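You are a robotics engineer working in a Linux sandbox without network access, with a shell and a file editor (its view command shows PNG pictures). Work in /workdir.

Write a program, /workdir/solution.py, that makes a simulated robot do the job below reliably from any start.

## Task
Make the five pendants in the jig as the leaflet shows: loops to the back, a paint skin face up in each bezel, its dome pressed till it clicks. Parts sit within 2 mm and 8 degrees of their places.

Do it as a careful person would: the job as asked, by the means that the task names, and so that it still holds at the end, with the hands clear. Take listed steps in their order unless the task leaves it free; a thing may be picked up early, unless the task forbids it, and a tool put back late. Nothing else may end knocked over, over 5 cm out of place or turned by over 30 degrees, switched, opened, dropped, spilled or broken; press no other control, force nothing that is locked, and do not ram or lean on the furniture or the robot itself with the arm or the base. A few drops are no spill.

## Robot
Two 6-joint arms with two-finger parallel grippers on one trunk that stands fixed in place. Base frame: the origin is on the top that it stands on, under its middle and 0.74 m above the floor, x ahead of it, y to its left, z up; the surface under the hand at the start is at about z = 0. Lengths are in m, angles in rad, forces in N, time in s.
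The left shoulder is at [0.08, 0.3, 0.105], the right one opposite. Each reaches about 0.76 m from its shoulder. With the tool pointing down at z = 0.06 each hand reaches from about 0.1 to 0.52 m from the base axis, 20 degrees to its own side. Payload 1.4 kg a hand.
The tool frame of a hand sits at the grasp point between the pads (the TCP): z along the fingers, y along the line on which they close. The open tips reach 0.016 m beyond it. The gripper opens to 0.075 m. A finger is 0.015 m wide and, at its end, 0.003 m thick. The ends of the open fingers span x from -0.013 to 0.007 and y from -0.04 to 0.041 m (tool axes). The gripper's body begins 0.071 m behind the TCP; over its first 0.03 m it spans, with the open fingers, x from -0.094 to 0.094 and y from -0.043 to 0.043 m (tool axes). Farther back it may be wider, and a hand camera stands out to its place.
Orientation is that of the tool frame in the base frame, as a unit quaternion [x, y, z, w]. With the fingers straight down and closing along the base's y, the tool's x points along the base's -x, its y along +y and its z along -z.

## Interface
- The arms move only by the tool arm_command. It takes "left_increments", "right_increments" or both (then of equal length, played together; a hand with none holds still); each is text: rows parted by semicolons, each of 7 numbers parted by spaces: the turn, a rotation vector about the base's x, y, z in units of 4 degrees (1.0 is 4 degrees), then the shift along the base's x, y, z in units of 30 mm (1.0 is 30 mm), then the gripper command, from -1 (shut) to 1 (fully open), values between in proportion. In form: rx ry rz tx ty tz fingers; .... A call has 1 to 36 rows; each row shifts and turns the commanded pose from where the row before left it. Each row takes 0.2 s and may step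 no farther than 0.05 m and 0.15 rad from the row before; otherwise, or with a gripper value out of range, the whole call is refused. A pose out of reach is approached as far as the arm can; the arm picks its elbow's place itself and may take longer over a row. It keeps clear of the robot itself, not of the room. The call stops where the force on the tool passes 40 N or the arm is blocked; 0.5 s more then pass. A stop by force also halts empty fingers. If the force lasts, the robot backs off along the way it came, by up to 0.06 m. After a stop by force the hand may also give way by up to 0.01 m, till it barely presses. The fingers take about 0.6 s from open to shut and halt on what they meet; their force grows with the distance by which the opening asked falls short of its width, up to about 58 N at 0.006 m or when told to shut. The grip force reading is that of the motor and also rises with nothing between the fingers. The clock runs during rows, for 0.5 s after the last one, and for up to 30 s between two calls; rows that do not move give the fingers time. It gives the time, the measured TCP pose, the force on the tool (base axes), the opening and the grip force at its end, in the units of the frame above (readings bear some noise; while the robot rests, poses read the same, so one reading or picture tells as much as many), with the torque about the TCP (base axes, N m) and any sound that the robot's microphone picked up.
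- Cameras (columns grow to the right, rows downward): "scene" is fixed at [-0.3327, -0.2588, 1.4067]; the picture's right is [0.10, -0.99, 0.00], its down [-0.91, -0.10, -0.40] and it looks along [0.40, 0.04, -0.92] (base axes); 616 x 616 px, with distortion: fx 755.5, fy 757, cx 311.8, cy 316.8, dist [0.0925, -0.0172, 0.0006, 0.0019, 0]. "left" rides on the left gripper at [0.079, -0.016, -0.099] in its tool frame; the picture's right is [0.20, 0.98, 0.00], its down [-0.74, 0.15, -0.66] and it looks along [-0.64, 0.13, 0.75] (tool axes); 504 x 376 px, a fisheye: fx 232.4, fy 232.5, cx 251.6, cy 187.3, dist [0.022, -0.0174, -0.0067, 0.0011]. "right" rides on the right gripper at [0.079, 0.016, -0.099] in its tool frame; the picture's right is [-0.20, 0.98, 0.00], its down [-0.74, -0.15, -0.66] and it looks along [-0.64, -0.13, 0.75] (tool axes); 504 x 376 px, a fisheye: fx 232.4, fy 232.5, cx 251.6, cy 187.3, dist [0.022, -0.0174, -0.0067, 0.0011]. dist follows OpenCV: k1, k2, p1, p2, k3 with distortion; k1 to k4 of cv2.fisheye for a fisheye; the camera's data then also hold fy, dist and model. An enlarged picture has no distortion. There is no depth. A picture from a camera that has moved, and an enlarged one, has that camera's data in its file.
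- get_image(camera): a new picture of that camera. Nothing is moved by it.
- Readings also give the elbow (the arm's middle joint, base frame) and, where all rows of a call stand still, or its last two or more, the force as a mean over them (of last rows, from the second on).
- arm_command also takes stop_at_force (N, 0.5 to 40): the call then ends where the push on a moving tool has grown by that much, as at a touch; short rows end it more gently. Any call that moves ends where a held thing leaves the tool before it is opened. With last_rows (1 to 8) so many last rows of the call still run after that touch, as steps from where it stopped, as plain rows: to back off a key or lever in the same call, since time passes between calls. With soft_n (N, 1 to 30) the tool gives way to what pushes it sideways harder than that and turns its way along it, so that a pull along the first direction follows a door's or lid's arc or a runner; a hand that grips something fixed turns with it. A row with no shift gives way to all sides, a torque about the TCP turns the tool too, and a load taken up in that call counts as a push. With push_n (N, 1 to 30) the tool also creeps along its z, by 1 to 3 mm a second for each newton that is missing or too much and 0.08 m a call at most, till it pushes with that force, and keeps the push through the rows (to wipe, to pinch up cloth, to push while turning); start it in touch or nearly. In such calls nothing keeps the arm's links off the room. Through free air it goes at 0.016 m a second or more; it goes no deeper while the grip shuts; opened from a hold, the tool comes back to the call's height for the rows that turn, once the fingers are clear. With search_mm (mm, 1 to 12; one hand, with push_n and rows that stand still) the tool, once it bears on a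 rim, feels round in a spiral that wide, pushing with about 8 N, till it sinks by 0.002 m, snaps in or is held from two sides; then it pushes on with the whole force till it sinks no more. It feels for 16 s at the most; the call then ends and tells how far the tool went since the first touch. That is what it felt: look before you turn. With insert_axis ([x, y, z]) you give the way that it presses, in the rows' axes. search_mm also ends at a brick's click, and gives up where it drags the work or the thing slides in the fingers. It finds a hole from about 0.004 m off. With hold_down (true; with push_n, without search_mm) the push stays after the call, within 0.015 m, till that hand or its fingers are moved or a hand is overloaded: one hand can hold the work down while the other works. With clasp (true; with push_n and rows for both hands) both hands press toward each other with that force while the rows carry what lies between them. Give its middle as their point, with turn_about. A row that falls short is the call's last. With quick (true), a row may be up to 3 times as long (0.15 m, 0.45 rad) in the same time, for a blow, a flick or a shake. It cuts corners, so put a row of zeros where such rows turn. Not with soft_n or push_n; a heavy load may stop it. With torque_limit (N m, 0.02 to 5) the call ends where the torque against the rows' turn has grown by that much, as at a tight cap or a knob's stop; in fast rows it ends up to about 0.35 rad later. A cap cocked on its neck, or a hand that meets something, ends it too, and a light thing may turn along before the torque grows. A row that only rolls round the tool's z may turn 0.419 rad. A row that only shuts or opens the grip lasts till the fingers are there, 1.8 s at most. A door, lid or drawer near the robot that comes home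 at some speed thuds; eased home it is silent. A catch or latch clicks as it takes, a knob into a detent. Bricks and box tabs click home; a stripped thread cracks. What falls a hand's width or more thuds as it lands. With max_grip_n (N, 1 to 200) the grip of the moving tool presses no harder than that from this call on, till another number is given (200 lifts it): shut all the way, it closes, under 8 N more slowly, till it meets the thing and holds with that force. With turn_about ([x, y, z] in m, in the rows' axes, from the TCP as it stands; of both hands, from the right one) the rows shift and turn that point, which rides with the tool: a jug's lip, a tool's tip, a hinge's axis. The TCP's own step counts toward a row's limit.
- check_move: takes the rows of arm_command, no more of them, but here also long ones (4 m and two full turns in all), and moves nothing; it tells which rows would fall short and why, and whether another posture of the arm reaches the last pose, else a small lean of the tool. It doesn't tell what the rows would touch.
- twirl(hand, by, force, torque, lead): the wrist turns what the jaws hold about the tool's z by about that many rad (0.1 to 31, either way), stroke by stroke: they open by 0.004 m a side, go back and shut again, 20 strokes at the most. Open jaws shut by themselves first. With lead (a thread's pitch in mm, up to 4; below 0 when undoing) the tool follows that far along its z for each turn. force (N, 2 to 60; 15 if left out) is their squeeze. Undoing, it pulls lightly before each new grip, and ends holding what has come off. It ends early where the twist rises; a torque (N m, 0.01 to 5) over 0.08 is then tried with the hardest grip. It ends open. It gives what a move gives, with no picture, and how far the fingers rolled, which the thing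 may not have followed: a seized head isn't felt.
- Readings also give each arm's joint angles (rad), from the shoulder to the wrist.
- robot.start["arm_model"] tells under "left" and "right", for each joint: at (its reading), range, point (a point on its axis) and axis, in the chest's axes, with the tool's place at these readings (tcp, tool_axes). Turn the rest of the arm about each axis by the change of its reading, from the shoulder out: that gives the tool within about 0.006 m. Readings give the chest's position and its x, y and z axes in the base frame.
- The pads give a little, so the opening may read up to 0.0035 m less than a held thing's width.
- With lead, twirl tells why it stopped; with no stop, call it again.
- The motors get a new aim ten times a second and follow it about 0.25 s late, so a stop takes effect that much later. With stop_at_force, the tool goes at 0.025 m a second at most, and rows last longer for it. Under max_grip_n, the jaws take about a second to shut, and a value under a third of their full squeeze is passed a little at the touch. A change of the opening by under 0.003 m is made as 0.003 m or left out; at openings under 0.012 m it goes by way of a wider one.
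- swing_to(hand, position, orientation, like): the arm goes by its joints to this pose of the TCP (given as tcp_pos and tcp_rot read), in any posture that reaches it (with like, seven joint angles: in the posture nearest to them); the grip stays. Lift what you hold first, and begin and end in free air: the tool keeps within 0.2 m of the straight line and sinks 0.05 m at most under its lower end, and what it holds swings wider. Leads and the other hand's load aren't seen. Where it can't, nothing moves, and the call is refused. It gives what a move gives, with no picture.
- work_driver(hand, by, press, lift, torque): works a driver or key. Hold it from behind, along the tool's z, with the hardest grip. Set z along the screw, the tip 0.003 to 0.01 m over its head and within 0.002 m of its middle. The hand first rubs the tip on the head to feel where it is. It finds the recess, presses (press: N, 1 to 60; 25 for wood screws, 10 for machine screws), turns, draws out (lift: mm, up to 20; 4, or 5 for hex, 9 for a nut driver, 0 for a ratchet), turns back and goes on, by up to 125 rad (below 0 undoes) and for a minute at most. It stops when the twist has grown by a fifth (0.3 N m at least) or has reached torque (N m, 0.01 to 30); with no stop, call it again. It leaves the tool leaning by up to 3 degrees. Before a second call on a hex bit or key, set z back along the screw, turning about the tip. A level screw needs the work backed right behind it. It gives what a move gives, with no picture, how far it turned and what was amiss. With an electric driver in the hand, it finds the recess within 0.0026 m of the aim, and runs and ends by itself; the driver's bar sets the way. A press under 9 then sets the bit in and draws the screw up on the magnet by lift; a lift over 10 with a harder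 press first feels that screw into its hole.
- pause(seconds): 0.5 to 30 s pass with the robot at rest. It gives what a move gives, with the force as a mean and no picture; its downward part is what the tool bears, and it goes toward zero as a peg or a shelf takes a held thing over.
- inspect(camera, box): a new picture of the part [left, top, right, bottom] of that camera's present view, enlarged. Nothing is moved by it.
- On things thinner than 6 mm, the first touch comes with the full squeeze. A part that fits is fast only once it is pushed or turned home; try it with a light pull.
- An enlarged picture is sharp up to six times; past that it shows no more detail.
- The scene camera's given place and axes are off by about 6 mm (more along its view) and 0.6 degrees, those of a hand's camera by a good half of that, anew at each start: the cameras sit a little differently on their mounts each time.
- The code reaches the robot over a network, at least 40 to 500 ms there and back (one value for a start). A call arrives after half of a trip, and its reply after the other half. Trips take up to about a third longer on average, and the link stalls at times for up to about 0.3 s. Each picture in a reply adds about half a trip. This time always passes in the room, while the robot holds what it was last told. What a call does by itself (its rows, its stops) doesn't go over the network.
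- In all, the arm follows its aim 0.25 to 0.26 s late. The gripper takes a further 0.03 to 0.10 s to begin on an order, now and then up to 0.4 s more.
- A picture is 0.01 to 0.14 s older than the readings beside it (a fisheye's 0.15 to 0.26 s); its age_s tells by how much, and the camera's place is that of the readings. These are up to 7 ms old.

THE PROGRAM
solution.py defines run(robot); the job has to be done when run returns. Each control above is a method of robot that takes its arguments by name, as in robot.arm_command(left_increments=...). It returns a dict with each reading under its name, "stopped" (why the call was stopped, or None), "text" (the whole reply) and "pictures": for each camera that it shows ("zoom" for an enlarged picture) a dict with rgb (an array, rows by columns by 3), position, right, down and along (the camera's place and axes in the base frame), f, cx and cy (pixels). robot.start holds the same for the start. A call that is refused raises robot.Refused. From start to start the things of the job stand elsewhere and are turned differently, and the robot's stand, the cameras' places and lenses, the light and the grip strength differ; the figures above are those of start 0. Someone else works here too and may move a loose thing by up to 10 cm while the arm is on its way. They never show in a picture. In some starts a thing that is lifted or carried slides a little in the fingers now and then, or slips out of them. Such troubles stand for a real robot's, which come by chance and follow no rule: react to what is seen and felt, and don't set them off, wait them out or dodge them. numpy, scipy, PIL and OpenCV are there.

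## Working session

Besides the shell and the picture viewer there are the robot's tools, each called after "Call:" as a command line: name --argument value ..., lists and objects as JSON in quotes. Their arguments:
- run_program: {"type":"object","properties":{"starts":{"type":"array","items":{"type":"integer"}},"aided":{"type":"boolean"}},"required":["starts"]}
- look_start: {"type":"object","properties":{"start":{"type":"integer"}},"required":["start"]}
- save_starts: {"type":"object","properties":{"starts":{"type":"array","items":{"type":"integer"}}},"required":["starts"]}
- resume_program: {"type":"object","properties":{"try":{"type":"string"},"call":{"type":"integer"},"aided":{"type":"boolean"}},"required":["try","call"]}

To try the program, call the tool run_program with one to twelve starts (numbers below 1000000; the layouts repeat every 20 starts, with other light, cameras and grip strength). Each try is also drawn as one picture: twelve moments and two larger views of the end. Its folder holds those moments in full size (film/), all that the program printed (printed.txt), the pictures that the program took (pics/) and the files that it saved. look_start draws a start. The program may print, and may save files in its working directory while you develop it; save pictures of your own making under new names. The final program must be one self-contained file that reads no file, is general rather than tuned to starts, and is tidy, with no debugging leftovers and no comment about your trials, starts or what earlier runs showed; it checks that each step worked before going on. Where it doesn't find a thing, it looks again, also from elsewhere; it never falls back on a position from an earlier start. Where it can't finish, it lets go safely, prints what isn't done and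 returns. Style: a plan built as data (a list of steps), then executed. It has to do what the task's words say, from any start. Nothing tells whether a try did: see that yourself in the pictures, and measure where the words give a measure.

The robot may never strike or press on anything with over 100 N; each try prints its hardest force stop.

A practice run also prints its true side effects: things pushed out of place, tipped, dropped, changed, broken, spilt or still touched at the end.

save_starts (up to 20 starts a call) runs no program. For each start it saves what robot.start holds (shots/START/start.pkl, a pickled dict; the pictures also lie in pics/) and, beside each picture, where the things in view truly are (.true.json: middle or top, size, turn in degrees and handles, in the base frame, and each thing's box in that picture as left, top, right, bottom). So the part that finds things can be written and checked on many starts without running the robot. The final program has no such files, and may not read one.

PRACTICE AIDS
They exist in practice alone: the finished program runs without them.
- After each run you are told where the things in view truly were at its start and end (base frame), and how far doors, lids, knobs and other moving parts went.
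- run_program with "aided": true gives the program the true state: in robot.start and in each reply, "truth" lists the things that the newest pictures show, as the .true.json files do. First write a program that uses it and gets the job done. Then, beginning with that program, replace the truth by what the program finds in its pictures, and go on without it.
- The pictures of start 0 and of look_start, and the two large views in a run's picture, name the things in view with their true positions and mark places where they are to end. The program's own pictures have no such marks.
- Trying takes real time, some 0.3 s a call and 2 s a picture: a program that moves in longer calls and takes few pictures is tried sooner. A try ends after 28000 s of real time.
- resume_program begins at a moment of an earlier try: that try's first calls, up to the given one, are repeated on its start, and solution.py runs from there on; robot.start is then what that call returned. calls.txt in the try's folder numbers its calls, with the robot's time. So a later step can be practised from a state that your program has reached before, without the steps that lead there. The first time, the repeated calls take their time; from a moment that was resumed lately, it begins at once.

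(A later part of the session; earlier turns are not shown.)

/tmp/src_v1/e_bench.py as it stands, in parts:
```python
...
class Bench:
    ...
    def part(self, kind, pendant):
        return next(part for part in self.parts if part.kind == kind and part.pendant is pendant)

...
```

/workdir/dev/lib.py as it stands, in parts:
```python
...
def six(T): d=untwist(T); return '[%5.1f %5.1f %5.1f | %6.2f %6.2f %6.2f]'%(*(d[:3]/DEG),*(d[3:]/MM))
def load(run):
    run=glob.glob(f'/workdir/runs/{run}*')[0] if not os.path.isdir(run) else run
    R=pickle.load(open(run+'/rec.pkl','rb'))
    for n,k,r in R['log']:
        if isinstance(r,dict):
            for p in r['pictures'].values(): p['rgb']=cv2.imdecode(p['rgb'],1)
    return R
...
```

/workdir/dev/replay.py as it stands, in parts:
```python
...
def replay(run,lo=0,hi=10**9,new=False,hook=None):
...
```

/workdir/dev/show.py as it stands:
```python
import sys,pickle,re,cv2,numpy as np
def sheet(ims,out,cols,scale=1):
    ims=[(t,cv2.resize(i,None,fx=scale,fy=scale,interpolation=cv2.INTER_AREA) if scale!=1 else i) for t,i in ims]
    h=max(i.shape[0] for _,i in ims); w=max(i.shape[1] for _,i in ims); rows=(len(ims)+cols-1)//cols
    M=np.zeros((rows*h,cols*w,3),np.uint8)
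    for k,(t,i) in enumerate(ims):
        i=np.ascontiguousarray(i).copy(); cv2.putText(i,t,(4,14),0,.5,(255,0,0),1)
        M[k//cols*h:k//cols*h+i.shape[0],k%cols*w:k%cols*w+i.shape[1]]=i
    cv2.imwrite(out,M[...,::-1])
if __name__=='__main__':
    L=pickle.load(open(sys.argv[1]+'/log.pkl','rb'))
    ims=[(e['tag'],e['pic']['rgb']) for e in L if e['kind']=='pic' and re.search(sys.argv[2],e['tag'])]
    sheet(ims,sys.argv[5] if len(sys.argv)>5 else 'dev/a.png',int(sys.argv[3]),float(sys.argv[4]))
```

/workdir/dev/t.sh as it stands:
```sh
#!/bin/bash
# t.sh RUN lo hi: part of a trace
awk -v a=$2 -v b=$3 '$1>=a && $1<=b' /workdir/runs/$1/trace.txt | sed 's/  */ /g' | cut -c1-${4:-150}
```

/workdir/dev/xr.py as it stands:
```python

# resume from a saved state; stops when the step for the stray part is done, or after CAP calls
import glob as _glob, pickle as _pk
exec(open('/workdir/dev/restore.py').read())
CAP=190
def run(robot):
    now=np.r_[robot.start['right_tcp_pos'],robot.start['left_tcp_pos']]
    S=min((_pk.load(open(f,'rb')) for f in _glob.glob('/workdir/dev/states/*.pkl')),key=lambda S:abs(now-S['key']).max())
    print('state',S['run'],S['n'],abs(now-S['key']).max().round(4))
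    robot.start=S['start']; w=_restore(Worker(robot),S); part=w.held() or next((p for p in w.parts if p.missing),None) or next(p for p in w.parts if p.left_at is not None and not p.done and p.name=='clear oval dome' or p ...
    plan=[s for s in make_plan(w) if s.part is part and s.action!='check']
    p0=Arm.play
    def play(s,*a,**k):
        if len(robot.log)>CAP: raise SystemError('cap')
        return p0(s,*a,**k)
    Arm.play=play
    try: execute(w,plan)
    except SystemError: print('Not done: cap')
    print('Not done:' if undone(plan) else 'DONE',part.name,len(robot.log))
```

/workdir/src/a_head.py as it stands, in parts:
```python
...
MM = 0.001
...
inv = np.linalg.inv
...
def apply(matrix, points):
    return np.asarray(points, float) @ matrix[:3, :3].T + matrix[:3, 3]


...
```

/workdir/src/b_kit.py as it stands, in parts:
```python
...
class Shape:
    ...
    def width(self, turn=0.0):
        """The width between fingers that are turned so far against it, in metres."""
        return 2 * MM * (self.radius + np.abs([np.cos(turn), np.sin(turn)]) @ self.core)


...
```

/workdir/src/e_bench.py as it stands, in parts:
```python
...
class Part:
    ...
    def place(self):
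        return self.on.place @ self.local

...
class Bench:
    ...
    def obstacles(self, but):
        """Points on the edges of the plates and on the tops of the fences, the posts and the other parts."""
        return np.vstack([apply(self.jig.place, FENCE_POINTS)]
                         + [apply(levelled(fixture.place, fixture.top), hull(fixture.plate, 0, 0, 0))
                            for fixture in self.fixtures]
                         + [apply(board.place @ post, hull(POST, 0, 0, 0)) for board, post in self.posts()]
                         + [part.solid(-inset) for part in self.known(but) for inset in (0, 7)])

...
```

Call:
run_program --starts '[0,1,4,6]'

```text
start 0: the program ran to its end; ended at 2505 s after 1317 calls; force stops 0; side effects: pd dome0 is still touched; picture: runs/057_start0/film.png
truly, at the start (base frame, m): round bezel middle [0.184, -0.075, 0.02], turned -101.0 degrees; round paint skin middle [0.204, -0.432, 0.016], turned -93.0 degrees; oval bezel middle [0.253, 0.122, 0.02], turned -115.0 degrees; oval paint skin middle [0.296, 0.034, 0.016], turned -114.0 degrees; round bezel middle [0.254, -0.1, 0.02], turned -105.0 degrees; round paint skin middle [0.319, 0.1, 0.016], turned -109.0 degrees; square bezel middle [0.207, -0.009, 0.02], turned -102.0 degrees; square paint skin middle [0.213, -0.501, 0.016], turned -78.0 degrees; square bezel middle [0.229, 0.056, 0.02], turned -121.0 degrees; square paint skin middle [0.273, -0.032, 0.016], turned -99.0 degrees; round glass dome middle [0.139, -0.51, 0.021], turned -91.0 degrees; oval glass dome middle [0.222, -0.571, 0.021], turned -87.0 degrees; round glass dome middle [0.157, -0.649, 0.021], turned -83.0 degrees; square glass dome middle [0.131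, -0.441, 0.021], turned -79.0 degrees; square glass dome middle [0.148, -0.58, 0.021], turned -75.0 degrees; leaflet middle [0.506, -0.311, 0.133], turned -98.0 degrees
truly, at the end (base frame, m): round bezel middle [0.235, -0.215, 0.021], turned -88.0 degrees; round paint skin middle [0.231, -0.215, 0.019], turned 140.0 degrees; oval bezel middle [0.209, -0.166, 0.005], turned -94.0 degrees; oval paint skin middle [0.293, 0.033, 0.016], turned -115.0 degrees; round bezel middle [0.235, -0.344, 0.021], turned -90.0 degrees; round paint skin middle [0.231, -0.344, 0.019], turned -139.0 degrees; square bezel middle [0.297, -0.246, 0.021], turned -91.0 degrees; square paint skin middle [0.292, -0.246, 0.019], turned -92.0 degrees; square bezel middle [0.297, -0.314, 0.021], turned -90.0 degrees; square paint skin middle [0.293, -0.314, 0.019], turned -90.0 degrees; round glass dome middle [0.137, -0.507, 0.044], turned -91.0 degrees; oval glass dome middle [0.221, -0.571, 0.021], turned -87.0 degrees; round glass dome middle [0.157, -0.649, 0.021], turned -83.0 degrees; square glass dome middle [0.293, -0.246, 0.027], turned -92.0 degrees; square glass dome middle [0.148, -0.58, 0.021], turned -75.0 degrees; dome board middle [0.18, -0.541, 0.008], turned -83.0 degrees
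To seat the silver round bezel: the right hand does not settle where it should.
To seat the silver round bezel: the right hand does not settle where it should.
To seat the copper oval bezel: the right hand does not settle where it should.
To seat the copper oval bezel: the right hand does not settle where it should.
To seat the copper oval bezel: the left hand does not settle where it should.
To seat the copper oval bezel: the left hand does not settle where it should.
To seat the copper oval bezel: the right hand does not settle where it should.
To seat the copper oval bezel: the right hand does not settle where it should.
   try: _run(rec)
         ~~~~^^^^^
  File "solution.py", line 2152, in run
    execute(worker, plan)
    ~~~~~~~^^^^^^^^^^^^^^
  File "solution.py", line 2131, in execute
    ACTIONS[step.action](worker, step.part, failures[step])
    ~~~~~~~~~~~~~~~~~~~~^^^^^^^^^^^^^^^^^^^^^^^^^^^^^^^^^^^
  File "solution.py", line 2056, in seat_part
    self.put(part, attempt)
    ~~~~~~~~^^^^^^^^^^^^^^^
  File "solution.py", line 2240, in g
    ctx['w']=s; say('==',n,*[getattr(x,'name',getattr(x,'side','')) if getattr(x,'ndim',0)<2 else (x[:2,3]*1000).round() for x in a]); r=f(s,*a,**k)
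                                                                                                                                         ~^^^^^^^^^^
  File "solution.py", line 2161, in _edge_put
    if len(robot.log)>1300: raise SystemError('cap')
                            ^^^^^^^^^^^^^^^^^^^^^^^^
SystemError: cap

start 1: the program ran to its end; ended at 1327 s after 668 calls; force stops 0; side effects: none; picture: runs/057_start1/film.png
truly, at the start (base frame, m): round bezel middle [0.193, -0.127, 0.02], turned -61.0 degrees; round paint skin middle [0.242, -0.449, 0.016], turned -124.0 degrees; oval bezel middle [0.118, 0.068, 0.02], turned -75.0 degrees; oval paint skin middle [0.208, 0.028, 0.016], turned -74.0 degrees; round bezel middle [0.262, -0.101, 0.02], turned -65.0 degrees; round paint skin middle [0.183, 0.094, 0.016], turned -69.0 degrees; square bezel middle [0.168, -0.062, 0.02], turned -62.0 degrees; square paint skin middle [0.214, -0.513, 0.016], turned -109.0 degrees; square bezel middle [0.143, 0.002, 0.02], turned -81.0 degrees; square paint skin middle [0.234, -0.037, 0.016], turned -59.0 degrees; round glass dome middle [0.146, -0.483, 0.021], turned -122.0 degrees; oval glass dome middle [0.185, -0.577, 0.021], turned -118.0 degrees; round glass dome middle [0.089, -0.611, 0.021], turned -114.0 degrees; square glass dome middle [0.174, -0.419, 0.021], turned -110.0 degrees; square glass dome middle [0.118, -0.547, 0.021], turned -106.0 degrees; leaflet middle [0.502, -0.167, 0.133], turned -90.0 degrees
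truly, at the end (base frame, m): round bezel middle [0.234, -0.216, 0.021], turned -90.0 degrees; round paint skin middle [0.23, -0.216, 0.019], turned -124.0 degrees; oval bezel middle [0.235, -0.28, 0.021], turned -89.0 degrees; oval paint skin middle [0.231, -0.28, 0.019], turned -88.0 degrees; round bezel middle [0.235, -0.344, 0.021], turned -90.0 degrees; round paint skin middle [0.231, -0.344, 0.019], turned -84.0 degrees; square bezel middle [0.297, -0.246, 0.021], turned -91.0 degrees; square paint skin middle [0.292, -0.245, 0.019], turned -90.0 degrees; square bezel middle [0.297, -0.314, 0.021], turned -90.0 degrees; square paint skin middle [0.292, -0.314, 0.019], turned 0.0 degrees; round glass dome middle [0.231, -0.344, 0.027], turned 72.0 degrees; oval glass dome middle [0.231, -0.28, 0.027], turned -90.0 degrees; round glass dome middle [0.23, -0.216, 0.027], turned -114.0 degrees; square glass dome middle [0.292, -0.246, 0.027], turned 179.0 degrees; square glass dome middle [0.293, -0.314, 0.027], turned -90.0 degrees; leaflet middle [0.502, -0.167, 0.133], turned -90.0 degrees
To seat the purple square skin: the right arm was halted: stopped in row 8 (right hand): the held th
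To seat the purple square skin: the right arm was halted: stopped in row 6 (right hand): the held th

start 4: the program ran to its end; ended at 2626 s after 1324 calls; force stops 0; side effects: pd dome4 is still touched; picture: runs/057_start4/film.png
truly, at the start (base frame, m): round bezel middle [0.173, -0.118, 0.02], turned -87.0 degrees; round paint skin middle [0.287, -0.5, 0.016], turned -126.0 degrees; oval bezel middle [0.193, 0.09, 0.02], turned -101.0 degrees; oval paint skin middle [0.256, 0.014, 0.016], turned -100.0 degrees; round bezel middle [0.247, -0.126, 0.02], turned -91.0 degrees; round paint skin middle [0.263, 0.084, 0.016], turned -95.0 degrees; square bezel middle [0.18, -0.049, 0.02], turned -88.0 degrees; square paint skin middle [0.257, -0.563, 0.016], turned -111.0 degrees; square bezel middle [0.186, 0.02, 0.02], turned -107.0 degrees; square paint skin middle [0.25, -0.056, 0.016], turned -85.0 degrees; round glass dome middle [0.19, -0.531, 0.021], turned -124.0 degrees; oval glass dome middle [0.227, -0.626, 0.021], turned -120.0 degrees; round glass dome middle [0.13, -0.658, 0.021], turned -116.0 degrees; square glass dome middle [0.22, -0.468, 0.021], turned -112.0 degrees; square glass dome middle [0.16, -0.595, 0.021], turned -108.0 degrees; leaflet middle [0.523, -0.254, 0.133], turned -85.0 degrees
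truly, at the end (base frame, m): round bezel middle [0.235, -0.216, 0.021], turned -88.0 degrees; round paint skin middle [0.23, -0.216, 0.019], turned -123.0 degrees; oval bezel middle [0.235, -0.28, 0.021], turned -89.0 degrees; oval paint skin middle [0.231, -0.28, 0.019], turned -90.0 degrees; round bezel middle [0.235, -0.344, 0.021], turned -91.0 degrees; round paint skin middle [0.231, -0.345, 0.019], turned -140.0 degrees; square bezel middle [0.297, -0.246, 0.021], turned -90.0 degrees; square paint skin middle [0.293, -0.247, 0.019], turned -89.0 degrees; square bezel middle [0.297, -0.314, 0.021], turned -90.0 degrees; square paint skin middle [0.293, -0.314, 0.019], turned -91.0 degrees; round glass dome middle [0.231, -0.216, 0.027], turned -122.0 degrees; oval glass dome middle [0.227, -0.626, 0.021], turned -120.0 degrees; round glass dome middle [0.13, -0.658, 0.021], turned -116.0 degrees; square glass dome middle [0.294, -0.247, 0.027], turned 0.0 degrees; square glass dome middle [0.159, -0.592, 0.039], turned -108.0 degrees; dome board middle [0.209, -0.579, 0.008], turned -116.0 degrees
To seat the silver round bezel: the left arm was halted: stopped in row 4 (left hand): the held thin
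To seat the gold square bezel: the gold square bezel did not come to rest in its seat.
To seat the gold square bezel: the gold square bezel did not come to rest in its seat.
To seat the clear square dome: the clear square dome did not come to rest in its seat.
To seat the clear square dome: the clear square dome is not where it was.
To seat the clear square dome: the clear square dome is nowhere to be seen.
   try: _run(rec)
         ~~~~^^^^^
  File "solution.py", line 2152, in run
    execute(worker, plan)
    ~~~~~~~^^^^^^^^^^^^^^
  File "solution.py", line 2131, in execute
    ACTIONS[step.action](worker, step.part, failures[step])
    ~~~~~~~~~~~~~~~~~~~~^^^^^^^^^^^^^^^^^^^^^^^^^^^^^^^^^^^
  File "solution.py", line 2056, in seat_part
    self.put(part, attempt)
    ~~~~~~~~^^^^^^^^^^^^^^^
  File "solution.py", line 2240, in g
    ctx['w']=s; say('==',n,*[getattr(x,'name',getattr(x,'side','')) if getattr(x,'ndim',0)<2 else (x[:2,3]*1000).round() for x in a]); r=f(s,*a,**k)
                                                                                                                                         ~^^^^^^^^^^
  File "solution.py", line 2161, in _edge_put
    if len(robot.log)>1300: raise SystemError('cap')
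                            ^^^^^^^^^^^^^^^^^^^^^^^^
SystemError: cap

start 6: the program ran to its end; ended at 1896 s after 1006 calls; force stops 0; side effects: none; picture: runs/057_start6/film.png
truly, at the start (base frame, m): round bezel middle [0.138, -0.082, 0.02], turned -82.0 degrees; round paint skin middle [0.295, -0.461, 0.016], turned -120.0 degrees; oval bezel middle [0.139, 0.127, 0.02], turned -96.0 degrees; oval paint skin middle [0.209, 0.057, 0.016], turned -95.0 degrees; round bezel middle [0.212, -0.083, 0.02], turned -86.0 degrees; round paint skin middle [0.209, 0.127, 0.016], turned -90.0 degrees; square bezel middle [0.138, -0.012, 0.02], turned -83.0 degrees; square paint skin middle [0.271, -0.527, 0.016], turned -105.0 degrees; square bezel middle [0.139, 0.056, 0.02], turned -102.0 degrees; square paint skin middle [0.208, -0.013, 0.016], turned -80.0 degrees; round glass dome middle [0.202, -0.502, 0.021], turned -118.0 degrees; oval glass dome middle [0.248, -0.593, 0.021], turned -114.0 degrees; round glass dome middle [0.154, -0.634, 0.021], turned -110.0 degrees; square glass dome middle [0.225, -0.436, 0.021], turned -106.0 degrees; square glass dome middle [0.178, -0.568, 0.021], turned -102.0 degrees; leaflet middle [0.501, -0.333, 0.133], turned -85.0 degrees
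truly, at the end (base frame, m): round bezel middle [0.235, -0.216, 0.021], turned -90.0 degrees; round paint skin middle [0.23, -0.216, 0.019], turned -118.0 degrees; oval bezel middle [0.235, -0.28, 0.021], turned -90.0 degrees; oval paint skin middle [0.231, -0.28, 0.019], turned -90.0 degrees; round bezel middle [0.235, -0.344, 0.021], turned -90.0 degrees; round paint skin middle [0.23, -0.344, 0.019], turned -120.0 degrees; square bezel middle [0.297, -0.246, 0.021], turned -90.0 degrees; square paint skin middle [0.293, -0.246, 0.019], turned -91.0 degrees; square bezel middle [0.297, -0.314, 0.021], turned -89.0 degrees; square paint skin middle [0.293, -0.314, 0.019], turned 92.0 degrees; round glass dome middle [0.231, -0.344, 0.027], turned -118.0 degrees; oval glass dome middle [0.231, -0.28, 0.027], turned -91.0 degrees; round glass dome middle [0.231, -0.216, 0.027], turned 18.0 degrees; square glass dome middle [0.293, -0.314, 0.027], turned 2.0 degrees; square glass dome middle [0.293, -0.246, 0.027], turned -88.0 degrees; leaflet middle [0.501, -0.333, 0.133], turned -85.0 degrees
To seat the gold round bezel: the right arm was halted: stopped in row 6 (right hand): the held thin
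To seat the pink round skin: the right arm was halted: stopped in row 13 (right hand): the held thin
To press the clear square dome: the clear square dome did not click.
To seat the clear square dome: the right arm was halted: out of reach.
To seat the clear square dome: the right arm was halted: out of reach.
To seat the clear square dome: the right arm was halted: out of reach.
To press the clear round dome: the clear round dome did not click.
```

```bash
cd /workdir/dev; for s in 0 4 6 1; do echo "--- $s"; grep "PRINT\|== lay_flat\|== slide\|== turn_over" ../runs/057_start$s/trace.txt | cut -c1-130 | awk '{k=$2$3; if(k==p && $3=="lay_flat"){n++} else {print}; p=k}' | head -60; done
```

```text
--- 0
35 PRINT To seat the silver round bezel: DROPPED 5 mm off.
70 PRINT To seat the silver round bezel: the right hand does not settle where it should.
91 PRINT To seat the silver round bezel: the right hand does not settle where it should.
169 PRINT To seat the gold round bezel: DROPPED 2 mm off.
242 PRINT To seat the gold square bezel: DROPPED 8 mm off.
253 == slide gold square bezel [ 281. -160.]
278 == slide gold square bezel [ 292. -160.]
370 PRINT To seat the copper oval bezel: DROPPED 9 mm off.
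390 PRINT To seat the copper oval bezel: the right hand does not settle where it should.
409 PRINT To seat the copper oval bezel: the right hand does not settle where it should.
443 PRINT To seat the copper oval bezel: the left hand does not settle where it should.
470 PRINT To seat the copper oval bezel: the left hand does not settle where it should.
488 PRINT To seat the copper oval bezel: the right hand does not settle where it should.
517 PRINT To seat the copper oval bezel: the right hand does not settle where it should.
542 PRINT To seat the copper oval bezel: the right hand does not settle where it should.
563 PRINT To seat the copper oval bezel: no grip suits the copper oval bezel.
589 PRINT To seat the copper oval bezel: the right hand does not settle where it should.
624 PRINT To seat the pink round skin: DROPPED 5 mm off.
645 PRINT To seat the pink round skin: the right hand does not settle where it should.
668 PRINT To seat the pink round skin: the right hand does not settle where it should.
744 PRINT To seat the purple square skin: DROPPED 5 mm off.
773 PRINT To seat the purple square skin: the purple square skin is not where it was.
791 PRINT To seat the purple square skin: the right hand does not settle where it should.
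816 PRINT To seat the purple square skin: the purple square skin has slipped out of the hand.
852 PRINT To seat the purple square skin: the fingers meet something wider than the purple square skin.
871 PRINT To seat the blue round skin: the right hand does not settle where it should.
927 == slide purple square skin [ 273. -176.]
959 == slide purple square skin [ 273. -173.]
991 == slide purple square skin [ 274. -181.]
1021 == slide purple square skin [ 272. -173.]
1056 == slide purple square skin [ 274. -182.]
1084 == slide purple square skin [ 275. -175.]
1101 PRINT To seat the purple square skin: the purple square skin did not come to rest in its seat.
1114 == slide purple square skin [ 270. -176.]
1140 == slide purple square skin [ 273. -183.]
1240 PRINT To seat the clear square dome: DROPPED 8 mm off.
--- 4
31 PRINT To seat the silver round bezel: DROPPED 4 mm off.
68 == lay_flat [ 260. -191.]
99 == slide silver round bezel [ 261. -186.]
136 PRINT To seat the silver round bezel: the left arm was halted: stopped in row 4 (left hand): the held thing left the tool; the
245 PRINT To seat the gold square bezel: DROPPED 11 mm off.
259 == slide gold square bezel [ 203. -183.]
289 == slide gold square bezel [ 209. -186.]
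315 == slide gold square bezel [ 216. -185.]
342 == slide gold square bezel [ 222. -187.]
369 == slide gold square bezel [ 228. -185.]
396 == slide gold square bezel [ 234. -182.]
411 PRINT To seat the gold square bezel: the gold square bezel did not come to rest in its seat.
426 == slide gold square bezel [ 235. -186.]
452 == slide gold square bezel [ 241. -182.]
482 == slide gold square bezel [ 244. -186.]
506 == slide gold square bezel [ 257. -190.]
530 == slide gold square bezel [ 262. -188.]
555 == slide gold square bezel [ 265. -192.]
575 PRINT To seat the gold square bezel: the gold square bezel did not come to rest in its seat.
771 PRINT To seat the clear square dome: DROPPED 9 mm off.
824 PRINT To seat the clear square dome: the clear square dome did not come to rest in its seat.
881 PRINT To seat the clear square dome: the clear square dome is not where it was.
913 == lay_flat [ 293. -249.]
1270 PRINT To seat the clear square dome: the clear square dome is nowhere to be seen.
--- 6
52 PRINT To seat the gold round bezel: the right arm was halted: stopped in row 6 (right hand): the held thing left the tool; the 
177 PRINT To seat the pink round skin: the right arm was halted: stopped in row 13 (right hand): the held thing left the tool; the
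233 PRINT To seat the purple square skin: DROPPED 2 mm off.
351 PRINT To seat the clear square dome: DROPPED 4 mm off.
393 PRINT To press the clear square dome: the clear square dome did not click.
430 == turn_over clear square dome
446 PRINT To seat the clear square dome: the right arm was halted: out of reach.
447 == turn_over clear square dome
448 PRINT To seat the clear square dome: the right arm was halted: out of reach.
449 == turn_over clear square dome
467 PRINT To seat the clear square dome: the right arm was halted: out of reach.
597 PRINT To seat the clear round dome: DROPPED 4 mm off.
685 PRINT To press the clear round dome: the clear round dome did not click.
724 == turn_over clear round dome
935 == lay_flat [  97. -501.]
--- 1
192 PRINT To seat the purple square skin: DROPPED 4 mm off.
222 PRINT To seat the purple square skin: the right arm was halted: stopped in row 8 (right hand): the held thing left the tool; t
273 == turn_over purple square skin
308 PRINT To seat the purple square skin: the right arm was halted: stopped in row 6 (right hand): the held thing left the tool; t
478 PRINT To seat the clear round dome: DROPPED 3 mm off.
```

```bash
cd /workdir/dev; export OMP_NUM_THREADS=1; ./t.sh 057_start0 370 445 140 | grep -v "notice_stray"; python3 v.py 057_start0 34,169,241,369,623,743 3 0.7 raw
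```

```text
370 PRINT To seat the copper oval bezel: DROPPED 9 mm off.
371 == look_over [ 214. -176.]
373 fit JIG_AND_PLATE 0.79/636 x1 [ 0.5 -0.3 0.2 | 2.88 1.63 1.03] register
374 noticed copper oval bezel [ 215. -177. 0.] -92 0.66 notice_parts
376 choose copper oval bezel right turn 135 lean 8 spare 7.0 tips 4.5 cost 3.2 spin 0 POST
376 == approach copper oval bezel 
378 lower r [ 214.9 -176.5 46. ] [ 0.4 -0.1 -0.0 | -0.04 0.44 -0.41] lag [-8 6 -3 8 9 -5]
379 fit JIG_AND_PLATE 0.89/268 x2 [ 1.0 -0.7 -0.3 | 9.28 9.53 0.96] register
380 locate ov-bezel True 0.80/231 x122 [ -1.1 -1.9 -0.6 | -0.02 0.46 -0.91] sight tilt 2 z -0.9
380 locate ov-bezel^ False 0.37/142 x160 [ -0.2 0.3 -21.5 | 4.12 7.13 3.73] sight tilt 0 z 3.7
381 choose copper oval bezel right turn 135 lean 16 spare 7.0 tips 4.5 cost 4.0 spin 0 POST
381 == approach copper oval bezel 
382 lower r [ 224.9 -185.2 46. ] [ 0.4 0.1 0.1 | -0.27 0.41 0.08] lag [-7 7 -2 8 13 -2]
383 fit JIG_AND_PLATE 0.84/404 x1 [ 0.6 -0.3 0.0 | 0.14 2.37 4.46] register
384 locate ov-bezel True 0.82/222 x1 [ -0.3 0.5 0.4 | 0.10 0.07 -0.82] sight tilt 2 z -0.8
384 == pick copper oval bezel 
385 lower r [ 227. -185.5 13.7] [ -0.2 -0.0 0.1 | 0.93 -0.13 1.08] lag [-8 6 0 5 11 -3]
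386 locate ov-bezel True 0.73/226 x2 [ -0.1 -0.1 -0.1 | -0.76 -0.64 -0.37] sight tilt 2 z -0.4
386 within [ -0.2 -0.2 0.2 | 0.82 -1.19 1.17] True
387 lower r [ 226.4 -184.7 4.5] [ 0.3 -0.2 -0.0 | 0.77 -2.62 9.59] lag [ -6 17 13 -15 12 0]
388 locate ov-bezel True 0.75/228 x2 [ -0.0 -0.3 -0.2 | -0.66 0.47 -0.40] sight tilt 2 z -0.4
388 within [ 0.5 -0.5 0.1 | -0.08 -2.90 9.93] False
389 lower r [ 226.8 -184. 4.5] [ -0.4 0.3 0.3 | -0.46 -2.95 9.56] lag [ -8 25 26 -28 10 0]
390 locate ov-bezel True 0.76/226 x2 [ 0.0 -0.2 -0.1 | -0.21 0.05 -0.17] sight tilt 2 z -0.2
390 within [ -0.2 0.1 0.3 | -0.68 -3.15 9.68] False
390 PRINT To seat the copper oval bezel: the right hand does not settle where it should.
392 choose copper oval bezel right turn 135 lean 8 spare 7.0 tips 4.5 cost 3.2 spin 0 POST
392 == approach copper oval bezel 
393 lower r [ 226.9 -183.8 46. ] [ 0.8 -0.4 0.0 | 1.45 3.18 0.19] lag [-2 1 1 3 6 -1]
394 fit JIG_AND_PLATE 0.87/331 x1 [ -0.3 0.0 0.0 | -0.71 -2.59 -0.47] register
395 locate ov-bezel True 0.81/233 x2 [ -0.8 -0.5 0.1 | 1.53 0.01 -0.40] sight tilt 3 z -0.3
396 choose copper oval bezel right turn 135 lean 24 spare 7.0 tips 4.5 cost 4.8 spin 0 POST
396 == approach copper oval bezel 
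397 lower r [ 224.5 -184.6 46. ] [ 0.8 -0.4 0.2 | 0.95 1.89 0.67] lag [-2 4 1 6 10 2]
398 fit JIG_AND_PLATE 0.85/433 x2 [ 0.9 -0.1 0.2 | 0.73 5.46 5.74] register
399 locate ov-bezel True 0.76/206 x2 [ 0.5 -0.2 0.2 | 0.15 0.10 -0.42] sight tilt 3 z -0.4
400 choose copper oval bezel right turn 135 lean 24 spare 7.0 tips 4.5 cost 4.8 spin 0 POST
400 == approach copper oval bezel 
401 lower r [ 229.2 -185.7 46. ] [ 0.0 -0.1 0.1 | -0.30 0.89 0.12] lag [-5 5 0 6 11 1]
402 fit JIG_AND_PLATE 0.87/495 x1 [ 0.0 -0.1 0.0 | -0.44 0.08 1.27] register
403 locate ov-bezel True 0.78/206 x2 [ 0.4 -0.3 -0.1 | 0.10 0.03 -0.53] sight tilt 3 z -0.5
403 == pick copper oval bezel 
404 lower r [ 229.3 -185.3 14.1] [ -0.0 -0.1 0.1 | 0.17 0.61 -0.63] lag [-6 4 -1 8 10 1]
405 locate ov-bezel True 0.75/206 x2 [ 0.1 -0.1 -0.3 | -0.68 -0.26 -1.05] sight tilt 3 z -1.1
405 within [ 0.1 -0.2 0.3 | -0.12 -0.43 0.05] True
406 lower r [ 229. -184.7 4.5] [ 0.0 -0.4 0.1 | 1.38 -2.81 8.45] lag [-7 13 9 -9 9 1]
407 locate ov-bezel True 0.76/206 x2 [ 0.1 -0.0 -0.1 | -0.88 0.28 -0.16] sight tilt 3 z -0.2
407 within [ 0.1 -0.3 0.2 | 0.57 -3.28 8.41] False
408 lower r [ 229.3 -183.8 4.5] [ -0.3 -0.0 0.4 | -0.17 -3.82 7.95] lag [ -9 23 18 -25 8 3]
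409 locate ov-bezel True 0.76/206 x2 [ 0.1 -0.1 -0.1 | -0.21 0.06 -0.09] sight tilt 3 z -0.1
409 within [ -0.2 -0.0 0.4 | -0.35 -3.98 7.98] False
409 PRINT To seat the copper oval bezel: the right hand does not settle where it should.
411 choose copper oval bezel right turn 135 lean 8 spare 7.0 tips 4.5 cost 3.2 spin 0 POST
411 == approach copper oval bezel 
412 lower r [ 229.4 -183.6 46. ] [ 0.9 -0.6 -0.0 | 1.10 2.60 0.87] lag [-1 4 0 3 6 0]
413 fit JIG_AND_PLATE 0.84/365 x1 [ -0.5 0.1 -0.2 | -0.59 -5.42 -2.89] register
414 locate ov-bezel True 0.82/233 x2 [ -0.9 0.3 0.1 | 1.48 -0.13 -0.21] sight tilt 4 z -0.1
418 choose copper oval bezel left turn 45 lean 16 spare 3.5 tips 4.5 cost 6.0 spin 0 POST
418 == approach copper oval bezel 
420 lower l [ 224.6 -184.3 46. ] [ 0.1 -0.0 0.0 | 0.25 -0.69 0.65] lag [-4 13 8 -9 5 -5]
421 fit JIG_AND_PLATE 0.82/727 x2 [ -1.0 1.1 3.4 | -15.30 -5.00 -0.44] register
422 locate ov-bezel True 0.82/228 x1 [ 0.8 0.0 -0.2 | -0.26 0.17 -1.24] sight tilt 3 z -1.3
424 choose copper oval bezel right turn 135 lean 8 spare 3.5 tips 4.5 cost 5.2 spin 0 POST
424 == approach copper oval bezel 
426 lower r [ 214.2 -171.6 46. ] [ 0.5 -0.3 0.1 | 0.10 1.49 0.64] lag [-2 10 -1 5 13 0]
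427 fit JIG_AND_PLATE 0.89/254 x2 [ -0.6 0.7 0.1 | 14.00 12.34 -0.28] register
428 locate ov-bezel True 0.81/211 x2 [ -0.1 -1.0 0.1 | 0.31 0.18 -1.34] sight tilt 4 z -1.3
432 choose copper oval bezel left turn 45 lean 16 spare 3.5 tips 4.5 cost 6.0 spin 0 POST
432 == approach copper oval bezel 
434 lower l [ 226.4 -186.7 46. ] [ -0.2 -0.2 0.0 | -0.32 -0.89 0.59] lag [-5 19 -2 -1 7 -8]
435 fit JIG_AND_PLATE 0.83/730 x2 [ -0.1 -0.1 0.1 | -14.38 -12.27 2.02] register
436 locate ov-bezel True 0.84/224 x1 [ 0.4 0.7 -0.2 | -0.42 -0.15 -1.07] sight tilt 3 z -1.1
437 == pick copper oval bezel 
438 lower l [ 214.4 -171.6 14.1] [ 0.1 0.1 0.1 | 0.17 0.25 0.42] lag [-5 18 1 -4 7 -8]
439 locate ov-bezel True 0.88/224 x1 [ 0.2 0.2 0.0 | 0.49 -0.61 -0.56] sight tilt 3 z -0.5
439 within [ -0.2 0.2 0.1 | 0.27 0.87 1.17] True
440 lower l [ 213.7 -172.1 4.5] [ -0.9 0.2 0.0 | 0.62 -4.25 8.98] lag [ -3 22 11 -17 16 -7]
441 locate ov-bezel True 0.87/223 x1 [ 0.2 0.1 -0.1 | 0.10 -0.44 -0.65] sight tilt 3 z -0.6
441 within [ -1.1 0.2 0.2 | 0.87 -4.01 9.73] False
442 lower l [ 213.2 -172.2 4.5] [ -1.0 -0.0 -0.5 | 0.31 -3.83 8.73] lag [ -1 27 18 -26 24 -1]
443 locate ov-bezel True 0.89/211 x1 [ 0.1 0.1 -0.0 | 0.29 -0.82 -0.51] sight tilt 3 z -0.5
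443 within [ -1.2 0.0 -0.5 | 0.69 -3.18 9.44] False
443 PRINT To seat the copper oval bezel: the left hand does not settle where it should.
```

View /workdir/dev/a.png

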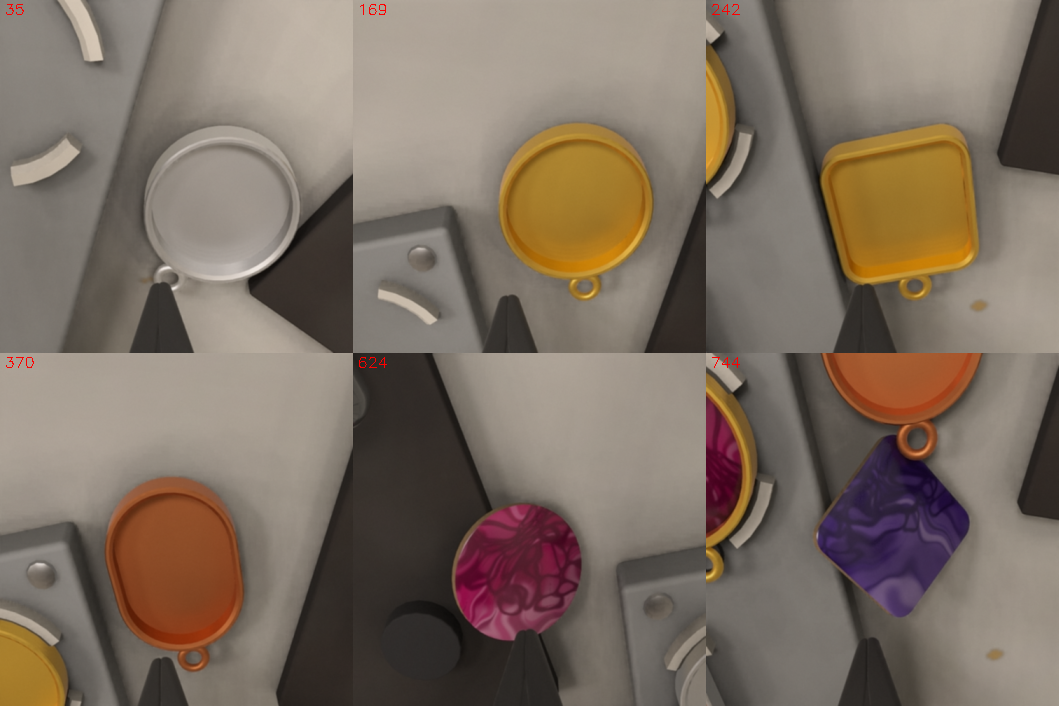

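```bash
cd /workdir/dev; export OMP_NUM_THREADS=1; python3 v.py 057_start0 379,386,388,398,407,441 3 0.7 raw
```

```text
(no output)
```

View /workdir/dev/a.png

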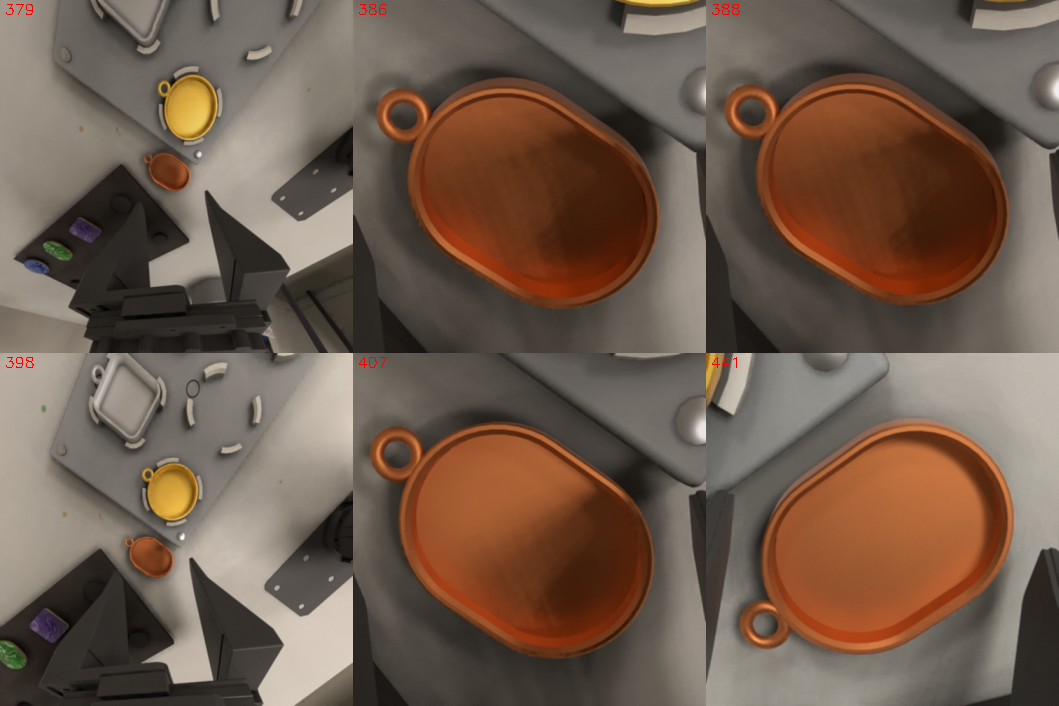

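```bash
cd /workdir/dev; export OMP_NUM_THREADS=1; cat > l4.py <<'E'
import replay as RP
from lib import *
def hook(G,rob):
    W=G['Worker']; s=W.pick
    def pick(self,part,attempt):
        if rob.i>370:
            g=self.carry.grip; print(rob.i,six(inv(self.jig.place)@part.place),part.on.name,g[:3],round(g.cost,1),'hand',six(g.hand))
            o=apply(inv(part.place@g.hand),self.obstacles(part))/MM; w=part.width(g.turn)/2/MM
            k=(abs(abs(o[:,0])-w-g.spare/MM)<14)&(abs(o[:,1])<22); print(' w',round(w,1),o[k].round(0).tolist())
        return s(self,part,attempt)
    W.pick=pick
RP.replay('057_start0',10**9,438,hook=hook)
E
time python3 l4.py; python3 - <<'E'
import json,glob
for f in glob.glob('/workdir/shots/0/pics/*.true.json'):
    d=json.load(open(f))
    for t in d if isinstance(d,list) else d['things']:
        if 'jig' in t['name']: print(t)
E
```

```text
385 [ -1.4  -1.4  -0.4 | -119.28 -49.79 -16.00] jig (np.float64(2.356194490192345), 16, 0.007) 4.0 hand [ -7.8 -18.8 133.9 |   0.00   0.00   4.50]
 w 21.7 [[-16.0, -21.0, 5.0], [-19.0, -18.0, 6.0], [-22.0, -15.0, 7.0], [-25.0, -13.0, 7.0], [-28.0, -10.0, 8.0], [-29.0, -8.0, 9.0], [-30.0, -8.0, 9.0], [-30.0, -8.0, 9.0], [-30.0, -8.0, 8.0], [-32.0, -10.0, 8.0], [-35.0, -13.0, 7.0], [-38.0, -15.0, 6.0], [-40.0, -18.0, 5.0], [-16.0, -21.0, 5.0], [-19.0, -18.0, 6.0], [-22.0, -15.0, 7.0], [-25.0, -13.0, 7.0], [-28.0, -10.0, 8.0], [-29.0, -8.0, 9.0], [-30.0, -8.0, 9.0], [-30.0, -8.0, 9.0], [-30.0, -8.0, 8.0], [-32.0, -10.0, 8.0], [-35.0, -13.0, 7.0], [-38.0, -15.0, 6.0], [-40.0, -18.0, 5.0], [39.0, 19.0, 8.0], [40.0, 16.0, 7.0], [42.0, 12.0, 7.0], [39.0, 19.0, 8.0], [40.0, 16.0, 7.0], [42.0, 12.0, 7.0]]
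404 [ -1.3  -3.0  -0.4 | -119.05 -49.84 -16.00] jig (np.float64(2.356194490192345), 24, 0.007) 4.8 hand [-11.7 -28.2 132.6 |   0.00   0.00   4.50]
 w 21.7 [[-16.0, -21.0, 2.0], [-19.0, -19.0, 3.0], [-22.0, -16.0, 4.0], [-25.0, -13.0, 5.0], [-28.0, -11.0, 6.0], [-29.0, -9.0, 7.0], [-30.0, -9.0, 7.0], [-30.0, -9.0, 7.0], [-30.0, -9.0, 6.0], [-32.0, -11.0, 6.0], [-35.0, -13.0, 4.0], [-38.0, -16.0, 3.0], [-40.0, -18.0, 2.0], [-16.0, -21.0, 2.0], [-19.0, -19.0, 3.0], [-22.0, -16.0, 4.0], [-25.0, -13.0, 5.0], [-28.0, -11.0, 6.0], [-29.0, -9.0, 7.0], [-30.0, -9.0, 7.0], [-30.0, -9.0, 7.0], [-30.0, -9.0, 6.0], [-32.0, -11.0, 6.0], [-35.0, -13.0, 4.0], [-38.0, -16.0, 3.0], [-40.0, -18.0, 2.0], [35.0, 22.0, 14.0], [37.0, 18.0, 13.0], [39.0, 15.0, 11.0], [40.0, 12.0, 10.0], [42.0, 9.0, 8.0], [35.0, 22.0, 14.0], [37.0, 18.0, 13.0], [39.0, 15.0, 11.0], [40.0, 12.0, 10.0], [42.0, 9.0, 8.0]]
438 [ -0.7  -3.2  -1.1 | -119.42 -49.81 -16.00] jig (np.float64(0.7853981633974483), 16, 0.0035) 6.0 hand [-15.2  -6.3  44.7 |   0.00   0.00   4.50]
 w 21.7 [[39.0, 1.0, 11.0], [36.0, -2.0, 10.0], [33.0, -5.0, 9.0], [30.0, -8.0, 9.0], [28.0, -10.0, 8.0], [25.0, -13.0, 7.0], [22.0, -16.0, 6.0], [19.0, -19.0, 5.0], [17.0, -21.0, 4.0], [39.0, 1.0, 11.0], [36.0, -2.0, 10.0], [33.0, -5.0, 9.0], [30.0, -8.0, 9.0], [28.0, -10.0, 8.0], [25.0, -13.0, 7.0], [22.0, -16.0, 6.0], [19.0, -19.0, 5.0], [17.0, -21.0, 4.0], [-38.0, 17.0, 9.0], [-34.0, 19.0, 9.0], [-31.0, 21.0, 10.0], [-38.0, 17.0, 9.0], [-34.0, 19.0, 9.0], [-31.0, 21.0, 10.0], [38.0, -14.0, 6.0], [35.0, -18.0, 5.0], [32.0, -21.0, 4.0], [38.0, -17.0, 14.0], [35.0, -21.0, 14.0]]
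END log ended
real	2m14.243s
user	2m14.497s
sys	0m1.278s
```

```bash
cd /workdir/dev; export OMP_NUM_THREADS=1; ./t.sh 057_start4 246 316 130 | grep -v "notice_stray\|within\|^[0-9]* lower"; python3 v.py 057_start4 244,262,292,400,560,770,812,822,872,880,910,916 4 0.55 raw
```

```text
246 == look_over [ 211. -182.]
248 fit JIG_AND_PLATE 0.86/727 x1 [ 0.3 0.3 0.2 | 0.86 1.91 1.28] register
249 noticed gold square bezel [ 204. -174. 0.] -87 0.34 notice_parts
250 choose gold square bezel right turn 315 lean 0 spare 7.0 tips 7.0 cost 13.1 spin 0 POST
250 == approach gold square bezel 
253 fit JIG_AND_PLATE 0.76/415 x44 [ -0.5 -0.5 -0.2 | -2.18 -2.38 -1.95] register
254 locate sq-bezel True 0.84/220 x5 [ 1.3 -28.0 -5.4 | 2.15 -1.69 8.20] sight tilt 28 z 8.2
255 choose gold square bezel right turn 315 lean 0 spare 7.0 tips 7.0 cost 18.0 spin 0 POST
255 == approach gold square bezel 
257 fit JIG_AND_PLATE 0.68/626 x44 [ -0.2 0.6 0.9 | -2.49 3.56 -2.09] register
258 locate sq-bezel True 0.86/266 x1 [ 0.5 1.1 0.8 | 0.07 0.21 -0.36] sight tilt 27 z 7.9
259 choose gold square bezel right turn 0 lean 0 spare 7.0 tips 7.0 cost 16.9 spin 0 POST
259 == slide gold square bezel [ 203. -183.]
261 play {'max_grip_n': 15} w 0.0 F [-0.1, -0.7, 0.4] z 45.3 
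264 fit JIG_AND_PLATE 0.81/556 x1 [ 0.5 -0.2 -0.8 | 3.09 -2.59 1.39] register
265 locate sq-bezel True 0.86/190 x1 [ -0.5 -1.6 -0.8 | -0.57 -0.00 -0.29] sight tilt 28 z 7.4
267 locate sq-bezel True 0.89/167 x1 [ -0.0 -0.3 -0.2 | -0.53 -0.00 0.10] sight tilt 29 z 7.2
281 choose gold square bezel right turn 0 lean 0 spare 7.0 tips 4.5 cost 0.0 spin 0 seat
281 == approach gold square bezel 
283 fit JIG_AND_PLATE 0.68/567 x44 [ -0.5 0.1 0.8 | -1.59 2.79 -1.00] register
284 locate sq-bezel True 0.83/211 x2 [ -1.3 -2.5 5.1 | -8.70 4.07 1.57] sight tilt 31 z 10.1
285 choose gold square bezel right turn 0 lean 0 spare 7.0 tips 7.0 cost 19.7 spin 0 POST
285 == approach gold square bezel 
287 fit JIG_AND_PLATE 0.72/628 x44 [ -0.1 0.1 0.1 | -0.14 0.53 -0.26] register
288 locate sq-bezel True 0.87/236 x1 [ -0.2 -1.2 -0.2 | 0.01 0.10 -0.19] sight tilt 32 z 9.9
289 choose gold square bezel right turn 0 lean 0 spare 7.0 tips 7.0 cost 20.8 spin 0 POST
289 == slide gold square bezel [ 209. -186.]
291 play {'max_grip_n': 15} w 0.0 F [-0.3, 0.7, -0.1] z 44.4 
293 fit JIG_AND_PLATE 0.80/576 x1 [ 0.6 -0.3 -1.0 | 1.98 -3.65 0.67] register
294 locate sq-bezel True 0.88/210 x1 [ 1.6 -0.4 -0.4 | -0.34 0.84 -1.94] sight tilt 33 z 8.1
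296 locate sq-bezel True 0.86/165 x1 [ 0.2 -0.2 0.0 | -0.34 -0.04 0.37] sight tilt 33 z 8.2
309 choose gold square bezel right turn 0 lean 0 spare 7.0 tips 4.5 cost 0.0 spin 0 seat
309 == approach gold square bezel 
311 fit JIG_AND_PLATE 0.69/583 x44 [ -0.6 0.3 1.0 | -2.47 3.27 -1.39] register
312 locate sq-bezel True 0.88/194 x5 [ -1.9 0.2 0.1 | -11.29 6.43 1.62] sight tilt 33 z 9.9
312 choose gold square bezel right turn 0 lean 0 spare 3.5 tips 7.0 cost 22.0 spin 0 POST
312 == approach gold square bezel 
314 fit JIG_AND_PLATE 0.74/638 x44 [ -0.0 0.0 -0.0 | 0.23 -0.06 -0.07] register
315 locate sq-bezel True 0.86/235 x1 [ 0.1 0.1 0.1 | -0.11 0.11 0.01] sight tilt 33 z 9.8
315 choose gold square bezel right turn 135 lean 0 spare 7.0 tips 7.0 cost 20.4 spin 0 POST
315 == slide gold square bezel [ 216. -185.]
```

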